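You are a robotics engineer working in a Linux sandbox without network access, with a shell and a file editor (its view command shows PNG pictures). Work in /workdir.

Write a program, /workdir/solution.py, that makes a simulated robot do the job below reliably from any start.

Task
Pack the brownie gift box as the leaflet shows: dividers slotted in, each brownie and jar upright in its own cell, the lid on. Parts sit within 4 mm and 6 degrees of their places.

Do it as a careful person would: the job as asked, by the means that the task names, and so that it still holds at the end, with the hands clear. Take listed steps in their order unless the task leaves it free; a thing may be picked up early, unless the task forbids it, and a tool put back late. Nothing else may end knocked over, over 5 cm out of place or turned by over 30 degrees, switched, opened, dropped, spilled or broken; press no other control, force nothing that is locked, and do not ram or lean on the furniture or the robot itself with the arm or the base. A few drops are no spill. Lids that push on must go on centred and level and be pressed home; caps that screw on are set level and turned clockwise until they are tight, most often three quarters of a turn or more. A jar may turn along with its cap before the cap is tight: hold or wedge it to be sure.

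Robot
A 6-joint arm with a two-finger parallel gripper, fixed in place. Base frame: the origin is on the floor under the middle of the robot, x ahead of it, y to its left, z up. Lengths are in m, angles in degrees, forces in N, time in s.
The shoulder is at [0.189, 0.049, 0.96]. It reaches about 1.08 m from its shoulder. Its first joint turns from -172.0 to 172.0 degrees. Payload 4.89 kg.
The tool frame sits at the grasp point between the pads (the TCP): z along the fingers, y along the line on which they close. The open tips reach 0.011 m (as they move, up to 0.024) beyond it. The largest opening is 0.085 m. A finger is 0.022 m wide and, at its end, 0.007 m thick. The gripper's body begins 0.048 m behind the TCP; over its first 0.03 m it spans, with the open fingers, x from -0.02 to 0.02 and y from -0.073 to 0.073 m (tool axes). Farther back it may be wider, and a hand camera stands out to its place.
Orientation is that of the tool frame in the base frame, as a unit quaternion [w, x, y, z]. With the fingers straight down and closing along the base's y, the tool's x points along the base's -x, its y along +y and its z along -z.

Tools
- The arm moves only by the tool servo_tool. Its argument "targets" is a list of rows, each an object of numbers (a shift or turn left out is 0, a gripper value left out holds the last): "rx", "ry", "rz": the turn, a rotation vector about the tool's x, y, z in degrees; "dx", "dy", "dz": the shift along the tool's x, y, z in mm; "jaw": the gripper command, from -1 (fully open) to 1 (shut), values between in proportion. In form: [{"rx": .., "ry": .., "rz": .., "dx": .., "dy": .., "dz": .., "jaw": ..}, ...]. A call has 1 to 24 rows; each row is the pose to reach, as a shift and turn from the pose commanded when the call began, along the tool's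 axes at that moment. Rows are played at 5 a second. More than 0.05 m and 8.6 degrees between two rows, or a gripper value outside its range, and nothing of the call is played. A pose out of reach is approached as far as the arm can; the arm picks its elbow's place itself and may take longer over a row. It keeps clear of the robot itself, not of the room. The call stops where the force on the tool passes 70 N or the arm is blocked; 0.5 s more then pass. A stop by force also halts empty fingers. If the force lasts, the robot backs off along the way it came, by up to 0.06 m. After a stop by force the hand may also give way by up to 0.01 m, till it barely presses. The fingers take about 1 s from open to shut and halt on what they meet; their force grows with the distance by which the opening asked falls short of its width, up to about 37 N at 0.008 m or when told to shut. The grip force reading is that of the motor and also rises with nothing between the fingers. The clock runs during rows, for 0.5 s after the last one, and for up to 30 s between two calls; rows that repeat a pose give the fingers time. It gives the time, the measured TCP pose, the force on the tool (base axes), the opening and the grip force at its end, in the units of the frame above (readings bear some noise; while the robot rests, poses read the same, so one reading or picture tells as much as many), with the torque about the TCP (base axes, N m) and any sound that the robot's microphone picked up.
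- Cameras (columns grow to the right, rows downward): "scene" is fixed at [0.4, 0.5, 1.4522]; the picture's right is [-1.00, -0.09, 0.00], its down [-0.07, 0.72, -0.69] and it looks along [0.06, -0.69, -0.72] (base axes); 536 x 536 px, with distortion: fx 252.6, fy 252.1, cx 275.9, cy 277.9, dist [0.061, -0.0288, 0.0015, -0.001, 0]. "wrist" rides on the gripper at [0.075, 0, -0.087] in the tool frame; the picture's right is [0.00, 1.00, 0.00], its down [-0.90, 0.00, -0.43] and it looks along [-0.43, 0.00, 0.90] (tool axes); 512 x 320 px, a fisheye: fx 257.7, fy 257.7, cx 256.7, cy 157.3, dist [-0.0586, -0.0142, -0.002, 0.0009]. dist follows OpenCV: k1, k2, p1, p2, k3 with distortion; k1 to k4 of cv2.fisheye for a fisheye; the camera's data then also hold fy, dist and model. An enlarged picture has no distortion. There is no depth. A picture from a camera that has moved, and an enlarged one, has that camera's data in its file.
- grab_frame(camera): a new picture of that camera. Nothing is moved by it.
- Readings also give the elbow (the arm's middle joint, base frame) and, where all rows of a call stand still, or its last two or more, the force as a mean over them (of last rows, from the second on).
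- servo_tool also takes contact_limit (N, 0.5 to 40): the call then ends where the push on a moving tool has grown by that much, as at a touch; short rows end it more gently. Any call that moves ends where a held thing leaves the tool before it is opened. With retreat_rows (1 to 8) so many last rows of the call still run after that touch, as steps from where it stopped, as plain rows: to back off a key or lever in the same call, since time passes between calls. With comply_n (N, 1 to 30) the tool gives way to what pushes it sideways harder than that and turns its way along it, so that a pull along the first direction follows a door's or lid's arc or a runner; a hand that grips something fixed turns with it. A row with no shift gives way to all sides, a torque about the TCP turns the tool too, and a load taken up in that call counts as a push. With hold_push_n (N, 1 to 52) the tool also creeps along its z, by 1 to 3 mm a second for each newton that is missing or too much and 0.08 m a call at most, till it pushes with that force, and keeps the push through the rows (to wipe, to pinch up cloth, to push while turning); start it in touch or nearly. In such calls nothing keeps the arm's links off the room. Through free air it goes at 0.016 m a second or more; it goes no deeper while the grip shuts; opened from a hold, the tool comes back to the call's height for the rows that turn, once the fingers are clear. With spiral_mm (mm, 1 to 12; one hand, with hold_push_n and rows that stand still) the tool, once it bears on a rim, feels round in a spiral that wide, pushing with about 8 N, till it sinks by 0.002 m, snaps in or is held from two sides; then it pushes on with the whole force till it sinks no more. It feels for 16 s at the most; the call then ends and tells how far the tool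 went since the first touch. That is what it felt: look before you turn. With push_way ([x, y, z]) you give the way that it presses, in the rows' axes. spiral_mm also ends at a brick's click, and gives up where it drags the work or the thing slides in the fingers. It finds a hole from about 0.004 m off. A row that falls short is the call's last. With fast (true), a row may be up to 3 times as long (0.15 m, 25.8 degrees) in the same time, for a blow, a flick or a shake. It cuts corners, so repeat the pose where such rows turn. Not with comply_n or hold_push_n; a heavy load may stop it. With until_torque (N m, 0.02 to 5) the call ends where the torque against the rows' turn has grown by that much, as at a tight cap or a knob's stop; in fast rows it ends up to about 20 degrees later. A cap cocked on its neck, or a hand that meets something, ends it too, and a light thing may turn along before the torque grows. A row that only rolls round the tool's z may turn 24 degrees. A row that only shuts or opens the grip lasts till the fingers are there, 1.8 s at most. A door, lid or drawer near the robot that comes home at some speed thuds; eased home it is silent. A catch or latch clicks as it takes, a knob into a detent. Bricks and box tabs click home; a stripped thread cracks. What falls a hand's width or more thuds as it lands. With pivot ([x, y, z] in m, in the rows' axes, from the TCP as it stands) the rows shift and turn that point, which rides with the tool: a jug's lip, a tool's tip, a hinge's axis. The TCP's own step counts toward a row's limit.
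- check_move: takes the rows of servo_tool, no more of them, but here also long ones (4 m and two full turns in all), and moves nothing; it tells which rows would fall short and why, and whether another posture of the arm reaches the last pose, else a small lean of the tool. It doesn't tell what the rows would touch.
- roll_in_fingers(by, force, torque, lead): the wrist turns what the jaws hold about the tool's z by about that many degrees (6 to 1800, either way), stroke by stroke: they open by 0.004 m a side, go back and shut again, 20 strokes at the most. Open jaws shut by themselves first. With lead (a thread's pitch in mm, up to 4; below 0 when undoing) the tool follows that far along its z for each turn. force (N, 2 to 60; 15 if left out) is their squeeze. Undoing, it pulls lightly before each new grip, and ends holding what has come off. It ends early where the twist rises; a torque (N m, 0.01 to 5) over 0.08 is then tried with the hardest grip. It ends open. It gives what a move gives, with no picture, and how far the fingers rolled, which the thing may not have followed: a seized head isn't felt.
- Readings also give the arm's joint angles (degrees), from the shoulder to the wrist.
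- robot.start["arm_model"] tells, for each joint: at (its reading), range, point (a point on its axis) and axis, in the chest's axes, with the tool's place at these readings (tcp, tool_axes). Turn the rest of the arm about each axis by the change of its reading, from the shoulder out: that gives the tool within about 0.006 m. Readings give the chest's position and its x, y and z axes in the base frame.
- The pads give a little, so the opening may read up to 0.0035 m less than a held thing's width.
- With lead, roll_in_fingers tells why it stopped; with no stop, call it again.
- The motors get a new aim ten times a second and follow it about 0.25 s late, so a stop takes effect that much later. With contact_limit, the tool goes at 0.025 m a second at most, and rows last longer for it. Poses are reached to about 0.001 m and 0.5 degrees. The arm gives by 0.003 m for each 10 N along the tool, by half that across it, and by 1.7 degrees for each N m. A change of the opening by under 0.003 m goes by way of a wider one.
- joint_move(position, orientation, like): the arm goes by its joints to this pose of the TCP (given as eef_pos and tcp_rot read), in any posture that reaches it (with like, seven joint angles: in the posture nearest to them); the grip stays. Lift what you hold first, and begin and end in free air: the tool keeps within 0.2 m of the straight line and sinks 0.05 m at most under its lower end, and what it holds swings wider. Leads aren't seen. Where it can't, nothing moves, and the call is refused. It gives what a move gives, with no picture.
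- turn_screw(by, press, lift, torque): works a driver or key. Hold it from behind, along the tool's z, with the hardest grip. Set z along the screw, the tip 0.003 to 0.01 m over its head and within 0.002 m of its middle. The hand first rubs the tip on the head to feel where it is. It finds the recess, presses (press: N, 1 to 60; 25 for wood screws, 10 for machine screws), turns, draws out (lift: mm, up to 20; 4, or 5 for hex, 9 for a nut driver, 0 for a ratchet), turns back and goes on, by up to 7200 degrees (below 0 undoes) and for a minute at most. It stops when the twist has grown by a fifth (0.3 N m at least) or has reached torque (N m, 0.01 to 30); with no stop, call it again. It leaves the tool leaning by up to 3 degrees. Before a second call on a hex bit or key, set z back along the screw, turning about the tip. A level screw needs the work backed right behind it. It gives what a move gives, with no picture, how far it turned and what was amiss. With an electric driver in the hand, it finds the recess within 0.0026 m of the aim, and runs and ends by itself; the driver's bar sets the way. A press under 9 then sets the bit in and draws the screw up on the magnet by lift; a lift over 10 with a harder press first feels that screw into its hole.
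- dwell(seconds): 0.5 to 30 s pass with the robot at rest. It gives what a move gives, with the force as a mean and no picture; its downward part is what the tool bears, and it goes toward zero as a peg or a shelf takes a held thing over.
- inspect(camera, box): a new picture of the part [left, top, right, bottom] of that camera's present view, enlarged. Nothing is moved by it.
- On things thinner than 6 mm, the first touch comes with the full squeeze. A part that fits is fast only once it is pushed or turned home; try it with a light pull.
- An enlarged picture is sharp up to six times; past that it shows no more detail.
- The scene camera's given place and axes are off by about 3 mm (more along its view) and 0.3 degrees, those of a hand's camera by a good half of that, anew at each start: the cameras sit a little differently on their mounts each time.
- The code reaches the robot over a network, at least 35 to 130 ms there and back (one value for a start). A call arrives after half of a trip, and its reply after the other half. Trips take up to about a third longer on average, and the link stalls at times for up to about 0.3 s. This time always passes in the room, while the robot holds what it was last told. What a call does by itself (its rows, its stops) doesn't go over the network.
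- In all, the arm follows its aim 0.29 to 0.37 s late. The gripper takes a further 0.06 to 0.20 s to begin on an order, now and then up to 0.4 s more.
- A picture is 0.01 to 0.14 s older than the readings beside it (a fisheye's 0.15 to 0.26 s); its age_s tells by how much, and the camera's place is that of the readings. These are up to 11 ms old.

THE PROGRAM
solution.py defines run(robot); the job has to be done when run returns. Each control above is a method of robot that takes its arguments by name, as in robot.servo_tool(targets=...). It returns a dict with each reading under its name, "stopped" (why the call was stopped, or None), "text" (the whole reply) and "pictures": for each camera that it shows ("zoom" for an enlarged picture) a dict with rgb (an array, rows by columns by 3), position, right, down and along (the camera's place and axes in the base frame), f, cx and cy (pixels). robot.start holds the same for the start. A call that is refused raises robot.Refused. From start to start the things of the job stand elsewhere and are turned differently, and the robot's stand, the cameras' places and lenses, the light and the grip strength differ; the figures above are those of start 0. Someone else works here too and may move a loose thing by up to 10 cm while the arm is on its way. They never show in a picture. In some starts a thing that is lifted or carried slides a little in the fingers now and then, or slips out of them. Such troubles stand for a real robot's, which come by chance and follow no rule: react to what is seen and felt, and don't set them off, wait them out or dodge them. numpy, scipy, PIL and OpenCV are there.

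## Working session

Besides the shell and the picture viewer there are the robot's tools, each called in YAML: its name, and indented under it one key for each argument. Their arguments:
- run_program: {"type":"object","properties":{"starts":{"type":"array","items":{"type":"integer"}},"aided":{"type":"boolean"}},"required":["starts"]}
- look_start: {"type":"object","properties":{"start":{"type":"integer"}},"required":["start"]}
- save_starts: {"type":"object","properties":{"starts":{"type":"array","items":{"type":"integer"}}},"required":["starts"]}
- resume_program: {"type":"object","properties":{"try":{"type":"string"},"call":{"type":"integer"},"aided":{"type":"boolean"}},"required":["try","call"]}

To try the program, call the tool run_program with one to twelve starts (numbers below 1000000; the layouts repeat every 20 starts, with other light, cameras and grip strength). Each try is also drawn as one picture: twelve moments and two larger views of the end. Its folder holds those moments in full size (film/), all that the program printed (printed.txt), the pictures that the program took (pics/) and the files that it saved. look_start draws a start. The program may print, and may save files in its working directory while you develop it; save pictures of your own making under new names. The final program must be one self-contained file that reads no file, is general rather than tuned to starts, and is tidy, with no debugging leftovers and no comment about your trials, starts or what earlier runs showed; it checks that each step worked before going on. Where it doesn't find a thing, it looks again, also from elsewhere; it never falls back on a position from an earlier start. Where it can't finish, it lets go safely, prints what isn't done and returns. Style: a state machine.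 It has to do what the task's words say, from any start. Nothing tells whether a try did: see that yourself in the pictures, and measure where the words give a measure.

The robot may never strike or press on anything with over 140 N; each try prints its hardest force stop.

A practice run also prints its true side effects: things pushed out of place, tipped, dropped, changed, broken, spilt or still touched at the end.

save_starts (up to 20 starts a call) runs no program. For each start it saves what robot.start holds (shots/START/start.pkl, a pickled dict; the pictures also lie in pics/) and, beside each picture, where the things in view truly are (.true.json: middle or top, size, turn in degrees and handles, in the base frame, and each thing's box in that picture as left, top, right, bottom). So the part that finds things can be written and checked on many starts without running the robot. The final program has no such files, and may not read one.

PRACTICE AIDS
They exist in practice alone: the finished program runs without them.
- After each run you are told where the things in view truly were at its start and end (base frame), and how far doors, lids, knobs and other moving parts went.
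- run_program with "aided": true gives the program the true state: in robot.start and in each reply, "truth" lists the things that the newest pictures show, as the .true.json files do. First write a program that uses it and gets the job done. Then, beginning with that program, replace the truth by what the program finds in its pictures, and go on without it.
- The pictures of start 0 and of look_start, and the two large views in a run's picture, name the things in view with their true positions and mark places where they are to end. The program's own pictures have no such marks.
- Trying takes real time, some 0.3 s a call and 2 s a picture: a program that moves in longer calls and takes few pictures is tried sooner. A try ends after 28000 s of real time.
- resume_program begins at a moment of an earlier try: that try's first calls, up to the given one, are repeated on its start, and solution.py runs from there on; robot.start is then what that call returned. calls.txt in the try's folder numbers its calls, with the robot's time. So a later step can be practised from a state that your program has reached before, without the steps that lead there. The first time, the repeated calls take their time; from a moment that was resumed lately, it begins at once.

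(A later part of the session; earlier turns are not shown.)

```bash
cd /workdir && ls && wc -l src/*.py && cat build.sh && cat src/10_geom.py src/05_dbg.py src/20_arm.py src/30_view.py
```

```text
build.sh
dev.py
ed.py
ends.py
holds.py
lib0.py
main_div.py
main_probe.py
main_survey.py
main_sw.py
main_tw.py
mont.py
pics
rep.sh
runs
shots
solution.py
src
src_012
src_013
src_014
src_old1
start0
t1.py
t_bl.py
t_box.py
t_c.py
t_c2.py
t_c3.py
t_c4.py
t_c5.py
t_c6.py
t_cal.py
t_col.py
t_conf.py
t_conf2.py
t_core.py
t_d.py
t_e.py
t_f.py
t_fit.py
t_g.py
t_h.py
t_i.py
t_i2.py
t_i3.py
t_l.py
t_l2.py
t_lid.py
t_m.py
t_mast.py
t_pl.py
t_r.py
t_s.py
t_s2.py
t_shape.py
t_z.py
truth.py
v
   76 src/05_dbg.py
  119 src/10_geom.py
   99 src/20_arm.py
  165 src/30_view.py
  189 src/40_fit.py
  128 src/50_motion.py
  121 src/55_room.py
  233 src/60_parts.py
  183 src/65_find.py
  174 src/70_bench.py
  391 src/80_job.py
 1878 total
#!/bin/bash
# build.sh [main]: development build
cd /workdir; cat src/10_geom.py src/05_dbg.py $(ls src/[2-9]*.py) $1 > solution.py; cp solution.py t_core.py
import collections
import copy
import functools
import itertools

import cv2
import numpy as np
from scipy.ndimage import median_filter
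from scipy.spatial.transform import Rotation

MM = 0.001
UP = np.array([0.0, 0, 1])
SIDES = [(side * np.eye(3)[axis], np.eye(3)[1 - axis]) for axis in (0, 1) for side in (1, -1)]


# ---------------------------------------------------------------- geometry
# A pose is a 4 x 4 matrix. Lengths are in metres and angles in degrees.

def pose(rot=np.eye(3), at=(0, 0, 0)):
    out = np.eye(4)
    out[:3, :3], out[:3, 3] = rot, at
    return out


def shift(x=0.0, y=0.0, z=0.0):
    return pose(at=(x, y, z))


def turn(x=0.0, y=0.0, z=0.0):
    return pose(Rotation.from_rotvec([x, y, z], degrees=True).as_matrix())


def inv(frame):
    return pose(frame[:3, :3].T, -frame[:3, :3].T @ frame[:3, 3])


def apply(frame, points):
    return np.asarray(points, float) @ frame[:3, :3].T + frame[:3, 3]


def about(point, motion):
    """The motion with its turn taken about this point."""
    return shift(*point) @ motion @ shift(*-np.asarray(point))


def rotvec(frame):
    return Rotation.from_matrix(frame[:3, :3]).as_rotvec(degrees=True)


def unit(vectors):
    return vectors / (np.linalg.norm(vectors, axis=-1, keepdims=True) + 1e-12)


def wrap(angle, period=360.0):
    return (angle + period / 2) % period - period / 2


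def heading(frame):
    return np.degrees(np.arctan2(frame[1, 0], frame[0, 0]))


def lean(frame):
    """Angle between a frame's z axis and the vertical."""
    return np.degrees(np.arccos(np.clip(frame[2, 2], -1, 1)))


def apart(a, b):
    return np.linalg.norm(a[:3, 3] - b[:3, 3])


def travel(a, b):
    """About how far the hand moves between two poses."""
    cosine = np.clip(((a[:3, :3] * b[:3, :3]).sum() - 1) / 2, -1, 1)
    return apart(a, b) + 0.1 * np.arccos(cosine)


def corners(half):
    return np.array(list(itertools.product((-1, 1), repeat=3))) * half


def swing_twist(frame):
    """Splits a frame's rotation into turn(z=twist) @ turn(*swing), with a swing about a level axis."""
    swing = unit(np.cross(frame[2, :3], UP)) * lean(frame)
    return swing, heading(frame @ turn(*-swing))


class Block:
    """An oriented box, used for obstacles and for things that hide others."""

    def __init__(self, frame, half):
        self.frame, self.half = frame, np.asarray(half, float)

    @classmethod
    def between(cls, low, high, frame=np.eye(4)):
        low, high = np.asarray(low, float), np.asarray(high, float)
        return cls(frame @ shift(*(low + high) / 2), np.abs(high - low) / 2)

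    def moved(self, frame):
        return Block(frame @ self.frame, self.half)

    def distance(self, points):
        over = np.abs(apply(inv(self.frame), points)) - self.half
        return np.linalg.norm(np.maximum(over, 0), axis=-1) + np.minimum(over.max(-1), 0)

    def hides(self, eye, points, margin=0.0):
        back = inv(self.frame)
        origin = apply(back, eye)
        way = apply(back, points) - origin
        way = np.where(np.abs(way) < 1e-9, 1e-9, way)
        a, b = (-self.half - margin - origin) / way, (self.half + margin - origin) / way
        near, far = np.minimum(a, b).max(-1), np.maximum(a, b).min(-1)
        return (near < far) & (near < 1) & (far > 0)

    def skin(self, step):
        """Points spread over the surface."""
        axes = [np.linspace(-h, h, max(2, int(np.ceil(2 * h / step)) + 1)) for h in self.half]
        grid = np.stack(np.meshgrid(*axes), -1).reshape(-1, 3)
        return apply(self.frame, grid[(np.abs(grid) > self.half - 1e-9).any(1)])

class DBG:
    import pickle as _p
    n=0; ncall=0; tag=''; quiet=False
    @staticmethod
    def call(arm,batch,options):
        r=arm.reply; e=inv(batch[-1])@arm.tool
        sol=arm.kinematics.solve(arm.tool)
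        dj=np.abs(sol[0]-r['joint angles']).max() if sol else -1
        DBG.log(f"    t{r['time']} n{len(batch)} {np.round(arm.tool[:3,3]*1000,1)} err{np.round((arm.tool[:3,3]-batch[-1][:3,3])*1000,1)} F{r.get('mean force',r['contact_force'])} T{r['ft_torque']} w{r['grip_width']*1000:.1f} g{r['finger_force']}",options or '',f'DJ{dj:.1f} {r["joint angles"]} {np.round(sol[0],1) if sol else 0}' if dj>2 or dj<0 else '',r['stopped'] or '',{k:v for k,v in r.items() if k not in DBG.known} or '')
    known=('mean force','stopped','text','time','eef_pos','tcp_rot','contact_force','ft_torque','grip_width','finger_force','joint angles','elbow',"joints allow a turn about the tool's z of",'chest position','chest axes','truth','pictures')
    @staticmethod
    def view(arm,view,picture):
        DBG.n+=1
        d={k:v for k,v in picture.items() if k!='rgb'}
        with open('views.pkl','ab') as f: DBG._p.dump(dict(n=DBG.n,pic=d,correction=arm.correction,opening=arm.opening,tag=DBG.tag,time=arm.reply['time'],key=int(view.rgb.astype(int).sum()),truth=arm.reply.get('truth')),f)
        view.n=DBG.n
        DBG.log(f"    view {DBG.n} {DBG.tag}")
    class Count:
        def __init__(s,r): s.r=r; s.start=r.start; s.Refused=r.Refused
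        def __getattr__(s,n):
            f=getattr(s.r,n)
            def g(**k):
                out=f(**k)
                if n!='check_move' or DBG.count_checks: DBG.ncall+=1
                return out
            return g
    count_checks=True
    @staticmethod
    def snap(p,name):
        import copy
        d={k:v for k,v in p.__dict__.items() if k not in('robot','arm','room','views','fallback')}
        strip=lambda q:(type(q).__name__,q.kind,q.pose) if isinstance(q,Part) else [strip(x) for x in q] if isinstance(q,list) else q
        def flat(q):
            if isinstance(q,Part): return ('PART',type(q).__name__,q.kind,q.pose)
            if isinstance(q,Block): return ('BLOCK',q.frame,q.half)
            if isinstance(q,Hold): return ('HOLD',*q)
            if isinstance(q,list): return [flat(x) for x in q]
            if isinstance(q,dict): return {k:flat(x) for k,x in q.items()}
            return q
        a=p.arm
        with open('states.pkl','ab') as f: DBG._p.dump(flat(dict(call=DBG.ncall,state=name,p=d,room=dict(parts=p.room.parts,fixtures=p.room.fixtures,hub=p.room.hub),arm=dict(correction=a.correction,offsets=a.offsets,aim=a.aim,jaw=a.jaw,landings=a.landings))),f)
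    @staticmethod
    def restore(robot,run,call,state=None):
        import glob,re,types
        def back(q):
            if isinstance(q,tuple) and q and isinstance(q[0],str):
                if q[0]=='PART': return globals()[q[1]](q[2],q[3])
                if q[0]=='BLOCK': return Block(q[1],q[2])
                if q[0]=='HOLD': return Hold(*q[1:])
            if isinstance(q,list): return [back(x) for x in q]
            if isinstance(q,dict): return {k:back(x) for k,x in q.items()}
            return q
        with open(f'/workdir/runs/{run}/states.pkl','rb') as f:
            while True:
                s=DBG._p.load(f)
                if s['call']==call and state in(None,s['state']): break
        s=back(s); n=int(re.search(r'start(\d+)',run).group(1))
        st=DBG._p.load(open(f'/workdir/runs/{run}/start.pkl','rb'))
        p=Packer(types.SimpleNamespace(start=st,Refused=KeyError)); DBG.ncall=call
        if robot: p.robot=p.arm.robot=DBG.Count(robot); p.arm.reply=robot.start
        p.__dict__.update(s['p']); p.room.__dict__.update(s['room']); p.arm.__dict__.update(s['arm']); p.fallback=p.recover
        DBG.save('start',st); DBG.save('box',(p.box,p.arm.correction))
        return p,getattr(p,s['state'])
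    @staticmethod
    def save(name,obj):
        with open(name+'.pkl','wb') as f: DBG._p.dump(obj,f)
    @staticmethod
    def log(*a):
        with open('log.txt','a') as f: print(*a,file=f)
    @staticmethod
    def P(T): return f'{np.round(T[:3,3]*1000,1)} {np.round(rotvec(T),1)}'
    @staticmethod
    def seat(*a): DBG.log('SEAT',*a)
    @staticmethod
    def say(*a,**k): DBG.log(*a); print(*a,**k)
np.set_printoptions(suppress=True)

# ---------------------------------------------------------------- hand and arm

FULL_OPENING = 85 * MM
FINGERS_DOWN = turn(y=180)
CAMERA_MOUNT = pose(Rotation.from_euler("ZXZ", [-90, 25.5, 180], degrees=True).as_matrix(),
                    (0.075, 0, -0.087))


def tip_reach(opening):
    """How far the finger tips stand beyond the TCP; they swing on a parallel linkage."""
    link = 57.5 * MM
    return np.sqrt(link ** 2 - (opening / 2 - 5.7 * MM) ** 2) - 33 * MM


def hand_blocks(opening):
    """The gripper at this opening as boxes in the tool frame; the two pads come first."""
    w, tip = opening / 2 / MM, tip_reach(opening) / MM
    finger = [((-11, w, tip - 38), (11, w + 7.5, tip)),
              ((-8, w + 7, tip - 38), (8, w + 14, tip - 17)),
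              ((-14, w + 1, tip - 58), (14, w + 22, tip - 34)),
              ((-14, w + 12, -62), (14, w + 33, tip - 43)),
              ((-20, 6, -92), (20, w + 16, tip - 40)),
              ((-14, 24, -96), (14, 69, -58))]
    parts = [(np.multiply(low, (1, side, 1)), np.multiply(high, (1, side, 1)))
             for low, high in finger for side in (1, -1)]
    parts.append(((-32, -43, -142), (32, 43, -64)))
    return [Block.between(np.multiply(low, MM), np.multiply(high, MM)) for low, high in parts]


@functools.cache
def hand_skin(opening):
    """Points on everything that rides on the flange, in the tool frame."""
    extras = [Block.between((-0.017, -0.017, -0.036), (0.017, 0.017, 0), CAMERA_MOUNT),
              Block.between((0.03, -0.008, -0.135), (0.085, 0.008, -0.105)),
              Block.between((-0.062, -0.024, -0.155), (-0.03, 0.024, -0.078))]
    blocks = hand_blocks(opening)
    return np.vstack([b.skin(0.008) for b in blocks[:2]] + [b.skin(0.018) for b in blocks[2:] + extras])


class Kinematics:
    """Closed-form model of the arm in its elbow-up, wrist-down posture."""

    def __init__(self, start):
        model = start["arm_model"]
        point, axis = np.array(model["point"]), np.array(model["axis"])
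        self.foot = np.array(start["chest position"]) + point[0]
        across = axis[1]

        def span(a, b):
            return np.linalg.norm(np.cross(point[b] - point[a], across))

        self.upper, self.fore = span(1, 3), span(3, 4)
        self.sideways = (point[5] - point[0]) @ across
        self.outward = abs((point[6] - point[5]) @ axis[5])
        self.to_tcp = (np.array(model["tcp"]) - point[5]) @ axis[6]
        self.range = np.array(model["range"])

    def solve(self, tool):
        """Returns the joint angles and the arm as spheres, or None out of reach."""
        along = tool[:3, 2]
        wrist = tool[:3, 3] - along * self.to_tcp - self.foot
        radius = np.hypot(*wrist[:2])
        if radius < self.sideways + 0.03:
            return None
        pan = np.arctan2(wrist[1], wrist[0]) - np.arcsin(self.sideways / radius)
        out = np.array([np.cos(pan), np.sin(pan), 0])
        across = np.cross(UP, out)
        neck = unit(np.cross(along, across))
        knuckle = wrist - neck * self.outward
        r, h = knuckle @ out, knuckle[2]
        reach = np.hypot(r, h)
        bend = (reach ** 2 - self.upper ** 2 - self.fore ** 2) / (2 * self.upper * self.fore)
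        if abs(bend) > 1:
            return None
        bend = np.arccos(bend)
        lift = np.arctan2(r, h) - np.arctan2(self.fore * np.sin(bend),
                                             self.upper + self.fore * np.cos(bend))
        elbow = self.upper * (out * np.sin(lift) + UP * np.cos(lift))
        pitch = lift + bend - np.arctan2(-neck[2], neck @ out)
        swing = np.arccos(along @ across)
        roll = np.arctan2(-tool[:3, 1] @ -neck, -tool[:3, 0] @ neck)
        angles = np.degrees([pan, lift, 0, bend, pitch, swing, roll])
        inner = knuckle - across * self.sideways
        links = [(across * 0.138, elbow + across * 0.138, 0.062),
                 (elbow + across * 0.15, elbow, 0.068),
                 (elbow, inner, 0.048),
                 (inner - across * 0.016, knuckle, 0.05),
                 (knuckle - neck * 0.018, wrist, 0.05),
                 (wrist - along * 0.018, wrist + along * 0.09, 0.048)]
        steps = np.linspace(0, 1, 7)[:, None]
        centres = np.vstack([a + steps * (b - a) for a, b, _ in links]) + self.foot
        return angles, centres, np.repeat([radius for _, _, radius in links], len(steps))

    def slack(self, angles):
        """Degrees left to the nearest joint limit."""
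        room = np.minimum(angles - self.range[:, 0], self.range[:, 1] - angles)
        return room[self.range[:, 1] > self.range[:, 0]].min()


# ---------------------------------------------------------------- pictures

def logs(colours):
    return np.log(np.maximum(colours, 0) + 8)


def lookup(image, pixels, blend=cv2.INTER_NEAREST):
    grid = np.clip(pixels, -9, 9999).astype(np.float32).reshape(-1, pixels.shape[-2], 2)
    found = cv2.remap(image, grid, None, blend, borderMode=cv2.BORDER_REPLICATE)
    return found.reshape(*pixels.shape[:-1], *image.shape[2:])


class View:
    """One picture with its camera model."""

    def __init__(self, picture, correction=np.eye(4), opening=None):
        self.rgb = np.asarray(picture["rgb"])
        self.colour = self.rgb.astype(np.float32)
        axes = np.array([picture["right"], picture["down"], picture["along"]], float).T
        self.given = pose(Rotation.from_matrix(axes).as_matrix(), picture["position"])
        self.camera = self.given @ correction
        self.tool = self.given @ inv(CAMERA_MOUNT)
        self.focal = np.array([picture["f"], picture.get("fy", picture["f"])], float)
        self.centre = np.array([picture["cx"], picture["cy"]], float)
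        self.lens, self.dist = picture.get("model"), picture.get("dist")
        self.size = np.array(self.rgb.shape[1::-1])
        self.hand = [] if opening is None else [b.moved(self.tool) for b in hand_blocks(opening)]

    @property
    def eye(self):
        return self.camera[:3, 3]

    def corrected(self, correction):
        other = copy.copy(self)
        other.camera = self.given @ correction
        return other

    def project(self, points):
        return self.project_local(apply(inv(self.camera), points))

    def project_local(self, local):
        flat = local[..., :2] / np.maximum(local[..., 2:], 1e-4)
        r2 = (flat ** 2).sum(-1, keepdims=True)
        if self.lens == "fisheye":
            r = np.sqrt(r2) + 1e-9
            angle = np.arctan(r)
            bent = angle * np.polyval([*self.dist[::-1], 1], angle ** 2)
            flat = np.where(angle < 1.08, flat / r * bent, 9.0)
        elif self.lens:
            k1, k2, p1, p2, k3 = self.dist
            x, y = flat[..., :1], flat[..., 1:]
            skew = np.concatenate([2 * p1 * x * y + p2 * (r2 + 2 * x * x),
                                   2 * p2 * x * y + p1 * (r2 + 2 * y * y)], -1)
            flat = np.where(r2 < 2.5, flat * np.polyval([k3, k2, k1, 1], r2) + skew, 9.0)
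        return flat * self.focal + self.centre

    def inside(self, pixels, border=2):
        return ((pixels > border) & (pixels < self.size - 1 - border)).all(-1)

    def sees(self, points, blocks=(), margin=1 * MM):
        seen = self.inside(self.project(points))
        for block in self.hand:
            seen &= ~block.hides(self.eye, points, margin)
        for block in blocks:
            seen &= ~block.hides(self.eye, points)
        return seen

    def sample(self, pixels):
        """Colours at these pixels."""
        return lookup(self.colour, pixels, cv2.INTER_CUBIC)

    def free_mask(self):
        """The pixels that the hand does not cover."""
        mask = np.ones(self.rgb.shape[:2], np.uint8)
        for block in self.hand:
            local = apply(inv(self.camera), Block(block.frame, block.half + MM).skin(0.01))
            local = local[local[:, 2] > 0.5 * np.linalg.norm(local, axis=1)]
            if len(local) > 2:
                hull = cv2.convexHull(self.project_local(local).astype(np.int32))
                cv2.fillConvexPoly(mask, hull, 0)
        return mask

    def flatten(self, chart, blocks=()):
        """Log colours on a chart's plane, and where they are valid."""
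        pixels = self.project(chart.points)
        valid = (lookup(self.free_mask(), pixels) > 0) & self.inside(pixels)
        for block in blocks:
            valid[valid] = ~block.hides(self.eye, chart.points[valid])
        return logs(self.sample(pixels)), valid


class Chart:
    """A grid on the z = 0 plane of a frame; rows run along x and columns along y."""

    def __init__(self, frame, x_span, y_span, step):
        self.frame, self.step, self.origin = frame, step, np.array([x_span[0], y_span[0]])
        x, y = np.meshgrid(np.arange(*x_span, step), np.arange(*y_span, step), indexing="ij")
        self.local = np.stack([x, y, 0 * x], -1)
        self.points = apply(frame, self.local)

    def seen_in(self, view):
        """The part of this chart that a view shows, or None."""
        sparse = self.local[::8, ::8]
        shown = sparse[view.inside(view.project(apply(self.frame, sparse)))]
        if len(shown) < 9:
            return None
        low = np.maximum(shown.min(0) - 8 * self.step, self.local[0, 0])
        high = np.minimum(shown.max(0) + 8 * self.step, self.local[-1, -1])
        return Chart(self.frame, (low[0], high[0]), (low[1], high[1]), self.step)

    def place(self, row, column, yaw=0.0):
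        return self.frame @ shift(*(self.origin + self.step * np.array([row, column]))) @ turn(z=yaw)


def line_kernel(lines, yaw, step):
    """A filter that averages along weighted segments (a, b, weight), turned by yaw."""
    radius = int(max(np.hypot(*end) for a, b, _ in lines for end in (a, b)) / step) + 2
    kernel = np.zeros((2 * radius + 1, 2 * radius + 1), np.float32)
    for a, b, weight in lines:
        spots = np.linspace(a, b, 200) @ turn(z=yaw)[:2, :2].T / step + radius
        base = np.floor(spots).astype(int)
        for offset in itertools.product((0, 1), repeat=2):
            share = np.prod(1 - np.abs(spots - base - offset), axis=1)
            np.add.at(kernel, tuple((base + offset).T), share * weight / len(spots))
    return kernel


def ridge_map(image, valid, yaw, width, cap):
    """How much brighter each pixel is than both its neighbours, `width` pixels off along yaw."""
    dx, dy = width * np.cos(np.radians(yaw)), width * np.sin(np.radians(yaw))
    total = np.zeros_like(image)
    masked = np.where(valid, image, np.nan).astype(np.float32)
    for sign in (1, -1):
        move = np.float32([[1, 0, sign * dy], [0, 1, sign * dx]])
        other = cv2.warpAffine(masked, move, image.shape[::-1], borderValue=np.nan)
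        total += np.nan_to_num(np.clip((masked - other) / cap, -1, 1))
    return total / 2


def rectangle_scores(image, valid, chart, half, width, cap, yaws):
    """Match of a bright rectangular band (centre line at `half`) for each yaw and place."""
    a, b = half
    scores = []
    for yaw in yaws:
        total = 0
        for normal, lines in ((0, [((s * a, -b), (s * a, b), 0.25) for s in (1, -1)]),
                              (90, [((-a, s * b), (a, s * b), 0.25) for s in (1, -1)])):
            ridge = ridge_map(image, valid, yaw + normal, width / chart.step, cap)
            total = total + cv2.filter2D(ridge, -1, line_kernel(lines, yaw, chart.step),
                                         borderType=cv2.BORDER_CONSTANT)
        scores.append(total)
    return np.array(scores)


def peaks(scores, chart, yaws, spacing, count):
    """The best places in a stack of score maps, as (score, pose)."""
    best, found = scores.max(0), []
    for _ in range(count):
        row, column = np.unravel_index(best.argmax(), best.shape)
        found.append((float(best[row, column]),
                      chart.place(row, column, yaws[scores[:, row, column].argmax()])))
        cv2.circle(best, (int(column), int(row)), int(spacing / chart.step), -9.0, -1)
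    return found
```

```bash
cd /workdir && cat src/40_fit.py src/50_motion.py src/55_room.py
```

```text
# ---------------------------------------------------------------- fitting edges

class Outline:
    """Sample points on the edges of a model, in the model's frame."""

    def __init__(self):
        self.points, self.along, self.out, self.faces, self.backs = (np.zeros((0, 3)) for _ in range(5))
        self.sign, self.radius, self.tag = np.zeros(0), np.zeros(0), np.zeros(0, "U12")

    def line(self, a, b, count, out, sign=0, tag="", face=(0, 0, 0), back=(0, 0, 0), radius=0.0):
        """Adds an edge. With sign 1 the picture darkens toward `out`, with -1 it brightens.
        It counts only while `face` is turned to the camera and `back` away from it.
        A rounded edge is seen `radius` outside of the line from a to b."""
        a, b = np.asarray(a, float), np.asarray(b, float)
        self.points = np.vstack([self.points, a + (np.arange(count)[:, None] + 0.5) / count * (b - a)])
        for name, value in dict(along=unit(b - a), out=out, faces=face, backs=back).items():
            setattr(self, name, np.vstack([getattr(self, name), np.tile(value, (count, 1))]))
        for name, value in dict(sign=sign, radius=radius, tag=tag).items():
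            setattr(self, name, np.append(getattr(self, name), [value] * count))
        return self

    def rectangle(self, half, z, count, sign=0, tag=""):
        for out, along in SIDES:
            middle, end = out * (*half, 0) + (0, 0, z), along * (np.array([*half, 0]) - 1.5 * MM)
            self.line(middle - end, middle + end, count, out, sign, tag)
        return self

    def silhouette(self, a, b, count, normals, radius, tag):
        """Adds the edge between two faces, for the views in which it bounds the solid."""
        for face, back in (normals, normals[::-1]):
            self.line(a, b, count, face + back, tag == "seam" and back[2] < 0, tag, face, back, radius)

    def slab(self, half, top, foot, radius, tags):
        """Adds a box with rounded edges; `tags` name its upper, upright and lower edges."""
        core = np.array([*half, 0]) - radius * np.array([1, 1, 0])
        high, low = (top - radius) * UP, (foot + radius) * UP
        for out, along in SIDES:
            middle, end = out * core, along * (core - MM)
            for tag, level, normal in ((tags[0], high, UP), (tags[2], low, -UP)):
                if tag:
                    self.silhouette(middle + level - end, middle + level + end, 8, (out, normal), radius, tag)
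            if tags[1]:
                side = np.cross(UP, out)
                corner = (out + side) * core
                self.silhouette(corner + high, corner + low, 4, (out, side), radius, tags[1])
        return self

    def ring(self, reach, z, tag, normal=None, radius=0.0, sign=0):
        """Adds a circle about z: a border drawn on a round side, or its edge with an end face."""
        for angle in range(0, 360, 15):
            out, along = turn(z=angle)[:3, :2].T
            if normal is None:
                spot = out * reach + UP * z
                self.line(spot - along * MM, spot + along * MM, 1, UP, sign, tag, out)
            else:
                spot = out * (reach - radius) + UP * z - normal * radius
                self.silhouette(spot - along * MM, spot + along * MM, 1, (out, normal), radius, tag)
        return self

    def turned_to(self, eye):
        """Which points count from this place of the camera."""
        ray = unit(eye - self.points)
        return (((self.faces * ray).sum(-1) > 0.08) | ~self.faces.any(1)) & ((self.backs * ray).sum(-1) <= 0.08)

    def trace(self, view, frames):
        """For one pose or a stack of them: the points' pixels, the outward normals there, pixels
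        to the metre, and which points count."""
        local = inv(view.camera) @ frames
        rot, at = np.swapaxes(local[..., :3, :3], -1, -2), local[..., None, :3, 3]
        points = self.points @ rot + at
        pixels = view.project_local(points)
        normal = unit(view.project_local(points + MM * self.along @ rot) - pixels)[..., ::-1] * [1, -1]
        outward = ((view.project_local(points + MM * self.out @ rot) - pixels) * normal).sum(-1, keepdims=True)
        eye = -at @ local[..., :3, :3]
        return pixels, np.where(outward < 0, -normal, normal), view.focal[0] / points[..., 2], self.turned_to(eye)

    def scan(self, view, frames, width):
        """A quick score for each of many poses: how well the outline lies on edges, give or take `width`."""
        pixels, normal, scale, counted = self.trace(view, np.array(frames))
        soft = cv2.GaussianBlur(view.colour, (0, 0), 0.5 * width * np.median(scale))
        inner, outer = (lookup(soft, pixels + ((self.radius + step) * scale)[..., None] * normal)
                        for step in (-width, width))
        contrast = np.sqrt(np.square(inner - outer).mean(-1)) / ((inner + outer).mean(-1) / 2 + 20)
        counted &= view.inside(pixels) & (lookup(view.free_mask(), pixels) > 0)
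        return (counted * (np.tanh(contrast / 0.2) * (self.sign * (inner - outer).mean(-1) >= 0) - 0.5)).sum(1)


class Matches:
    """Where the edges of an outline at a given pose are found in one view."""

    def __init__(self, view, outline, frame, reach, blocks):
        pixels, normal, scale, counted = outline.trace(view, frame)
        surface = apply(frame, outline.points + outline.radius[:, None] * unit(outline.out))
        index = np.flatnonzero(counted)[view.sees(surface[counted], blocks)]
        self.view, self.outline, self.seen = view, outline, index
        pixels, normal, scale = pixels[index], normal[index], scale[index]
        contrast = offset = np.zeros(len(index))
        if len(index):
            contrast, offset = self.search(pixels + (outline.radius[index] * scale)[:, None] * normal, normal,
                                           np.maximum(reach * scale, 2.0), outline.sign[index])
        found = contrast > 0
        self.index, self.points, self.contrast = index[found], outline.points[index[found]], contrast[found]
        self.normal, self.scale = normal[found], scale[found]
        self.pixels = (pixels + offset[:, None] * normal)[found]

    def search(self, pixels, normal, reach, sign):
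        """The strongest near edge across each point: its contrast (0 for none) and its offset."""
        step = max(0.5, reach.mean() / 10)
        steps = step * np.arange(-np.ceil(reach.max() / step) - 3, np.ceil(reach.max() / step) + 4)
        lines, tangent = pixels[:, None] + steps[:, None] * normal[:, None], normal[:, ::-1] * [1, -1]
        profile = sum(self.view.sample(lines + k * tangent[:, None]) for k in (-1.5, 0, 1.5)) / 3
        before, after = profile[:, :-4] + profile[:, 1:-3], profile[:, 3:-1] + profile[:, 4:]
        steps = steps[2:-2]
        strength = np.sqrt(((before - after) ** 2).mean(-1)) * (sign[:, None] * (before - after).mean(-1) >= 0)
        contrast = strength / ((before + after).mean(-1) / 2 + 40)
        crest = (strength[:, 1:-1] >= strength[:, :-2]) & (strength[:, 1:-1] > strength[:, 2:])
        nearness = np.abs(steps[1:-1]) / reach[:, None]
        merit = np.sqrt(contrast[:, 1:-1]) * crest * (nearness <= 1) * (1 - 0.5 * nearness ** 2)
        rows, best = np.arange(len(pixels)), merit.argmax(1) + 1
        left, mid, right = (strength[rows, best + k] for k in (-1, 0, 1))
        fine = 0.5 * (left - right) / np.minimum(left - 2 * mid + right, -1e-6)
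        return contrast[rows, best] * (merit.max(1) > 0) * (mid > 8), steps[best] + step * np.clip(fine, -1, 1)

    def misses(self, frame, correction=None):
        """Signed distances, in metres, from the model's edges to the found ones."""
        camera = self.view.camera if correction is None else self.view.given @ correction
        pixels = self.view.project_local(apply(inv(camera) @ frame, self.points))
        return ((self.pixels - pixels) * self.normal).sum(1) / self.scale


def nudge(change):
    return shift(*change[:3] * MM) @ turn(*change[3:6])


class Fit:
    """The pose at which an outline best matches some views.

    `spread` is how far the pose may be from `start`: x, y, z in mm and turns in degrees.
    `reaches` are the search widths of the successive rounds, in mm. With `calibrate`, the
    hand camera's place on its mount is solved for as well.
    """

    def __init__(self, views, outline, start, spread, reaches, blocks=(), calibrate=False):
        spread = np.array([*spread, *([2, 2, 2, 0.3, 0.3, 0.3] if calibrate else [])], float)
        state = np.zeros(len(spread))

        def misses(trial):
            correction = nudge(trial[6:] * spread[6:]) if calibrate else None
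            frame = start @ nudge(trial[:6] * spread[:6])
            return np.concatenate([m.misses(frame, correction) for m in self.matches]) / MM

        self.pose = start
        for reach in reaches:
            self.matches = [Matches(view, outline, self.pose, reach * MM, blocks) for view in views]
            for _ in range(4):
                miss = misses(state)
                slope = np.array([misses(state + 1e-3 * e) - miss for e in np.eye(len(state))]).T * 1e3
                width = 0.3 * reach
                weight = 1 / (1 + (miss / width) ** 2) ** 2 / width ** 2
                normal = slope.T * weight @ slope + np.eye(len(state))
                state -= np.linalg.solve(normal, slope.T * weight @ miss + state)
            self.pose = start @ nudge(state[:6] * spread[:6])
            if calibrate:
                self.correction = nudge(state[6:] * spread[6:])
                views = [view.corrected(self.correction) for view in views]

    def tally(self, *tags):
        """Of the visible edge points (with these tags): how many lie on a clear edge, and their number."""
        hits = seen = 0
        for match in self.matches:
            wanted = np.isin(match.outline.tag, tags) | (not tags)
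            near = np.abs(match.misses(self.pose)) < np.maximum(0.4 * MM, 0.9 / match.scale)
            hits += np.tanh(match.contrast[near & wanted[match.index]] / 0.1).sum()
            seen += wanted[match.seen].sum()
        return hits, seen

    def support(self, *tags):
        hits, seen = self.tally(*tags)
        return float(hits / max(seen, 4))

    def evidence(self):
        hits, seen = self.tally()
        return hits - 0.4 * seen


def best_fit(views, outline, starts, *settings, **options):
    return max((Fit(views, outline, start, *settings, **options) for start in starts), key=Fit.evidence)


# ---------------------------------------------------------------- motion

MOST_ROWS = 24


class Arm:
    """Moves the tool to poses in the base frame and takes the hand camera's pictures."""

    def __init__(self, robot):
        self.robot, self.reply = robot, robot.start
        self.kinematics = Kinematics(robot.start)
        self.correction = np.eye(4)
        self.lens = View(robot.start["pictures"]["wrist"], opening=robot.start["grip_width"])
        self.offsets = [self.lens.tool[:3, 3] - robot.start["eef_pos"]]
        self.aim, self.landings = self.tool, 1
        self.jaw = self.opening

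    @property
    def tool(self):
        """The measured pose, in the same terms as the hand camera's pose."""
        w, x, y, z = self.reply["tcp_rot"]
        return pose(Rotation.from_quat([x, y, z, w]).as_matrix(),
                    self.reply["eef_pos"] + np.mean(self.offsets, 0))

    @property
    def opening(self):
        return self.reply["grip_width"]

    @property
    def force(self):
        return np.array(self.reply["contact_force"])

    def line(self, start, goal, step=45 * MM):
        """Poses from start to goal that turn the way the wrist's roll joint allows."""
        (swing_a, yaw_a), (swing_b, yaw_b) = (swing_twist(t @ FINGERS_DOWN) for t in (start, goal))
        change = wrap(yaw_b - yaw_a)
        a, b = self.kinematics.solve(start), self.kinematics.solve(goal)
        if a is not None and b is not None:
            by_joints = (b[0][0] - b[0][6]) - (a[0][0] - a[0][6])
            change += 360 * np.round((by_joints - change) / 360)
        angle = np.hypot(change, np.linalg.norm(swing_b - swing_a))
        rows = max(apart(start, goal) / step, angle / 7.5)
        shares = np.linspace(0, 1, max(int(np.ceil(rows)), 1) + 1)[1:]
        if rows > 1:
            shares = np.concatenate([[0.3 * shares[0]], shares[:-1], [1 - 0.3 * shares[0], 1]])
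        return [shift(*start[:3, 3] + s * (goal[:3, 3] - start[:3, 3]))
                @ turn(z=yaw_a + s * change) @ turn(*swing_a + s * (swing_b - swing_a)) @ FINGERS_DOWN
                for s in shares]

    def path(self, goals, step=45 * MM):
        poses = [self.aim]
        for goal in goals:
            poses += self.line(poses[-1], goal, step)
        return poses[1:]

    def rows(self, poses):
        """The rows for these poses; their turns run on past half a turn."""
        rows, angles, jaw = [], np.zeros(3), np.clip(1 - 2 * self.jaw / FULL_OPENING, -1, 1)
        for step in inv(self.aim) @ np.array(poses):
            short = rotvec(step)
            angles = min(short, short - 360 * unit(short), key=lambda new: np.linalg.norm(new - angles))
            rows.append(dict(zip(("dx", "dy", "dz", "rx", "ry", "rz", "jaw"),
                                 map(float, [*step[:3, 3] / MM, *angles, jaw]))))
        return rows

    def reaches(self, *goals):
        """Asks the robot whether it gets through these poses without meeting itself or a limit."""
        poses = self.path(goals)
        stride = len(poses) // MOST_ROWS + 1
        answer = self.robot.check_move(targets=self.rows(poses[::-stride][::-1]))  # DBG
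        if "would fall short" in answer: DBG.log('      NOREACH', DBG.P(goals[-1]), answer["text"][:120])  # DBG
        return "would fall short" not in answer  # DBG
        return "would fall short" not in self.robot.check_move(targets=self.rows(poses[::-stride][::-1]))

    def follow(self, poses, opening=None, **options):
        """Plays the poses as rows; tells whether it got to the end without a stop."""
        if opening is not None:
            self.jaw = opening
        for first in range(0, len(poses), MOST_ROWS):
            batch = poses[first:first + MOST_ROWS]
            self.reply = self.robot.servo_tool(targets=self.rows(batch), **options)
            DBG.call(self, batch, options)  # DBG
            if self.reply["stopped"] or any(key.startswith("out of reach") for key in self.reply):
                self.aim, self.landings = self.tool, 1
                return False
            self.note_landing(batch[-1], at_rest=len(batch) > 1 and np.allclose(batch[-1], batch[-2]))
            if "hold_push_n" in options:
                self.aim, self.landings = self.tool, 1
        return True

    def note_landing(self, target, at_rest):
        """Each landing scatters a little; their mean tells where the arm really aims."""
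        way = apart(self.aim, target)
        self.aim = target.copy()
        if way > 0.1:
            self.landings = min(self.landings, 1)
        if at_rest and way > 0.5 * MM and np.linalg.norm(self.force) < 2.5:
            self.landings += 1
            self.aim[:3, 3] += (self.tool[:3, 3] - target[:3, 3]) / self.landings

    def move(self, *goals, step=45 * MM, rest=2, **options):
        poses = self.path(goals, step)
        return self.follow(poses + [poses[-1]] * rest, **options)

    def grip(self, opening):
        return self.follow([self.aim] * 3, opening=opening)

    def look(self, points=None):
        """A hand camera picture: the whole view, or enlarged to hold these points."""
        if points is None:
            picture = self.robot.grab_frame(camera="wrist")["pictures"]["wrist"]
        else:
            local = apply(inv(self.tool @ CAMERA_MOUNT @ self.correction), points)
            flat = np.clip(local[:, :2] / np.maximum(local[:, 2:], 0.01), [-1.1, -0.7], [1.1, 0.7])
            low, high = flat.min(0) - 0.02, flat.max(0) + 0.02
            middle, half = (low + high) / 2, np.clip((high - low).max() / 2, 0.11, 0.9)
            rim = middle + half * np.array([[-1, -1], [-1, 1], [1, -1], [1, 1]])
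            rim /= np.maximum(np.linalg.norm(rim, axis=1, keepdims=True) / 1.8, 1)
            pixels = self.lens.project_local(np.column_stack([rim, np.ones(4)]))
            box = [pixels[:2, 0].max(), pixels[::2, 1].max(), pixels[2:, 0].min(), pixels[1::2, 1].min()]
            box = np.clip(box, 0, np.tile(self.lens.size, 2))
            picture = self.robot.inspect(camera="wrist", box=box.tolist())["pictures"]["zoom"]
        view = View(picture, self.correction, self.opening)
        DBG.view(self, view, picture)  # DBG
        self.offsets.append(view.tool[:3, 3] - self.reply["eef_pos"])
        return view


HOVER = 70 * MM


def sighting(target, distance, yaw, slant, bearing):
    """The tool pose from which the camera sees `target` at `slant` from the vertical, along the
    heading `yaw`, and at `bearing` from the fingers' direction."""
    ray = np.array([-np.sin(np.radians(bearing)), 0, np.cos(np.radians(bearing))])
    return (shift(*target) @ turn(z=yaw) @ FINGERS_DOWN @ turn(y=bearing - slant)
            @ shift(*-(CAMERA_MOUNT[:3, 3] + distance * ray)))


class Room:
    """What the hand and the arm must keep clear of: fixtures, as blocks by name, and loose parts."""

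    AMPLE, ENOUGH = 30 * MM, 20 * MM

    def __init__(self, arm):
        self.arm, self.fixtures, self.parts = arm, {}, []
        self.hub = shift(*arm.tool[:3, 3])

    def blocks(self, skip=()):
        things = [*self.fixtures.items(), *((part, part.blocks) for part in self.parts)]
        return [block for thing, own in things if thing not in skip for block in own]

    def gaps(self, tool, skin, blocks, slack):
        """The gap to each block at this pose, up to AMPLE; -1 if a joint has less than `slack` left."""
        solved = self.arm.kinematics.solve(tool)
        if solved is None or self.arm.kinematics.slack(solved[0]) < slack:
            return np.full(len(blocks) + 1, -1.0)
        _, centres, radii = solved
        points = apply(tool, skin)
        middle = points.mean(0)
        spheres = np.vstack([middle, centres])
        radii = np.append(np.linalg.norm(points - middle, axis=1).max(), radii)
        gaps = [self.AMPLE]
        for block in blocks:
            rough = block.distance(spheres) - radii
            if rough[0] < self.AMPLE:
                rough[0] = block.distance(points).min()
            gaps.append(min(rough.min(), self.AMPLE))
        return np.array(gaps)

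    def clearance(self, tool, skin, skip=()):
        return self.gaps(tool, skin, self.blocks(skip), 12).min()

    def exits(self, tool):
        """Ways from a pose into the open: up, back toward the robot, or to the hub above the box."""
        x, y, z = (inv(self.hub) @ tool)[:3, 3]
        upright = turn(z=swing_twist(tool @ FINGERS_DOWN)[1]) @ FINGERS_DOWN
        ways = [[tool]]
        for height in (0, 0.1):
            up, back = (pose(tool[:3, :3], apply(self.hub, (depth, y, max(z, height)))) for depth in (x, min(x, 0)))
            hub = shift(*apply(self.hub, (0, 0, height))) @ upright
            level = pose(tool[:3, :3], apply(self.hub, (min(x, 0), y, z)))
            ways += [[tool, up], [tool, back], [tool, up, back], [tool, hub], [tool, up, hub], [tool, level]]
        return ways

    def route(self, start, goal, skin, skip=()):
        """The shortest route that keeps well clear, or else the clearest, as (gap, waypoints).
        A block that is near at either end may stay as near for a little of the way."""
        blocks, legs = self.blocks(skip), {}
        ends = [(tool, self.gaps(tool, skin, blocks, -9).clip(-0.03)) for tool in (start, goal)]

        def leg_gap(a, b, least):
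            gap = self.ENOUGH
            for tool in self.arm.line(a, b, 20 * MM):
                gaps = self.gaps(tool, skin, blocks, 3)
                excused = np.minimum(*(near - 2 * MM + 0.15 * travel(tool, end) for end, near in ends))
                gap = gaps[gaps < excused].min(initial=gap)
                if gap <= least:
                    break
            return gap

        routes = [out + home[::-1] for out in self.exits(start) for home in self.exits(goal)]
        best = (3 * MM, None)
        for route in sorted(routes, key=lambda route: sum(travel(a, b) + 0.01 for a, b in zip(route, route[1:]))):
            gap = self.ENOUGH
            for a, b in zip(route, route[1:]):
                key = a.tobytes() + b.tobytes()
                if gap > best[0] and key not in legs:
                    legs[key] = leg_gap(a, b, best[0])
                gap = min(gap, legs.get(key, gap))
            if gap > best[0] and self.arm.reaches(*route[1:]):
                best = (gap, route[1:])
            if best[0] >= self.ENOUGH:
                break
        return best

    def reachable(self, *tools):
        upright = turn(z=swing_twist(tools[0] @ FINGERS_DOWN)[1]) @ FINGERS_DOWN
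        return self.arm.reaches(shift(*self.hub[:3, 3]) @ upright, *tools)

    def roomiest(self, tools, skin, skip=()):
        """The first of these poses that has room to spare, or else the one with the most."""
        best_gap, best = 0, tools[0]
        for tool in tools:
            gap = self.clearance(tool, skin, skip)
            if gap > best_gap and self.reachable(tool):
                best_gap, best = gap, tool
            if best_gap >= self.ENOUGH:
                break
        return best

    def plan_grasp(self, part):
        """The most upright hold on a part that leaves room, as (cost, hold); None if there is none."""
        now = swing_twist(self.arm.aim @ FINGERS_DOWN)[1] - heading(part.pose)
        best_gap, best, reachable = 0, None, {}
        for cost, hold in sorted((hold.cost + abs(wrap(hold.yaw - now)) / 200, hold) for hold in part.holds()):
            tool, skin, way = part.pose @ hold.tool(), hand_skin(hold.opening), (hold.yaw, hold.tilt, hold.roll)
            gap = self.clearance(tool, skin, [part]) if reachable.get(way, True) else 0
            if gap > best_gap and all(block.distance(apply(tool, skin)).min() > MM for block in part.blocks):
                gap = min(gap, self.clearance(shift(z=HOVER) @ tool, skin, [part]))
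                if gap > best_gap:
                    reachable[way] = self.reachable(shift(z=HOVER) @ tool, tool)
                    best_gap, best = (gap + 0.2 * MM, (cost, hold)) if reachable[way] else (best_gap, best)
            if best and best_gap > 6 * MM - cost * 0.3 * MM:
                break
        DBG.log('      plan', part.kind, round(best_gap * 1000, 1), best and tuple(round(float(v), 3) for v in best[1]))  # DBG
        return best
```

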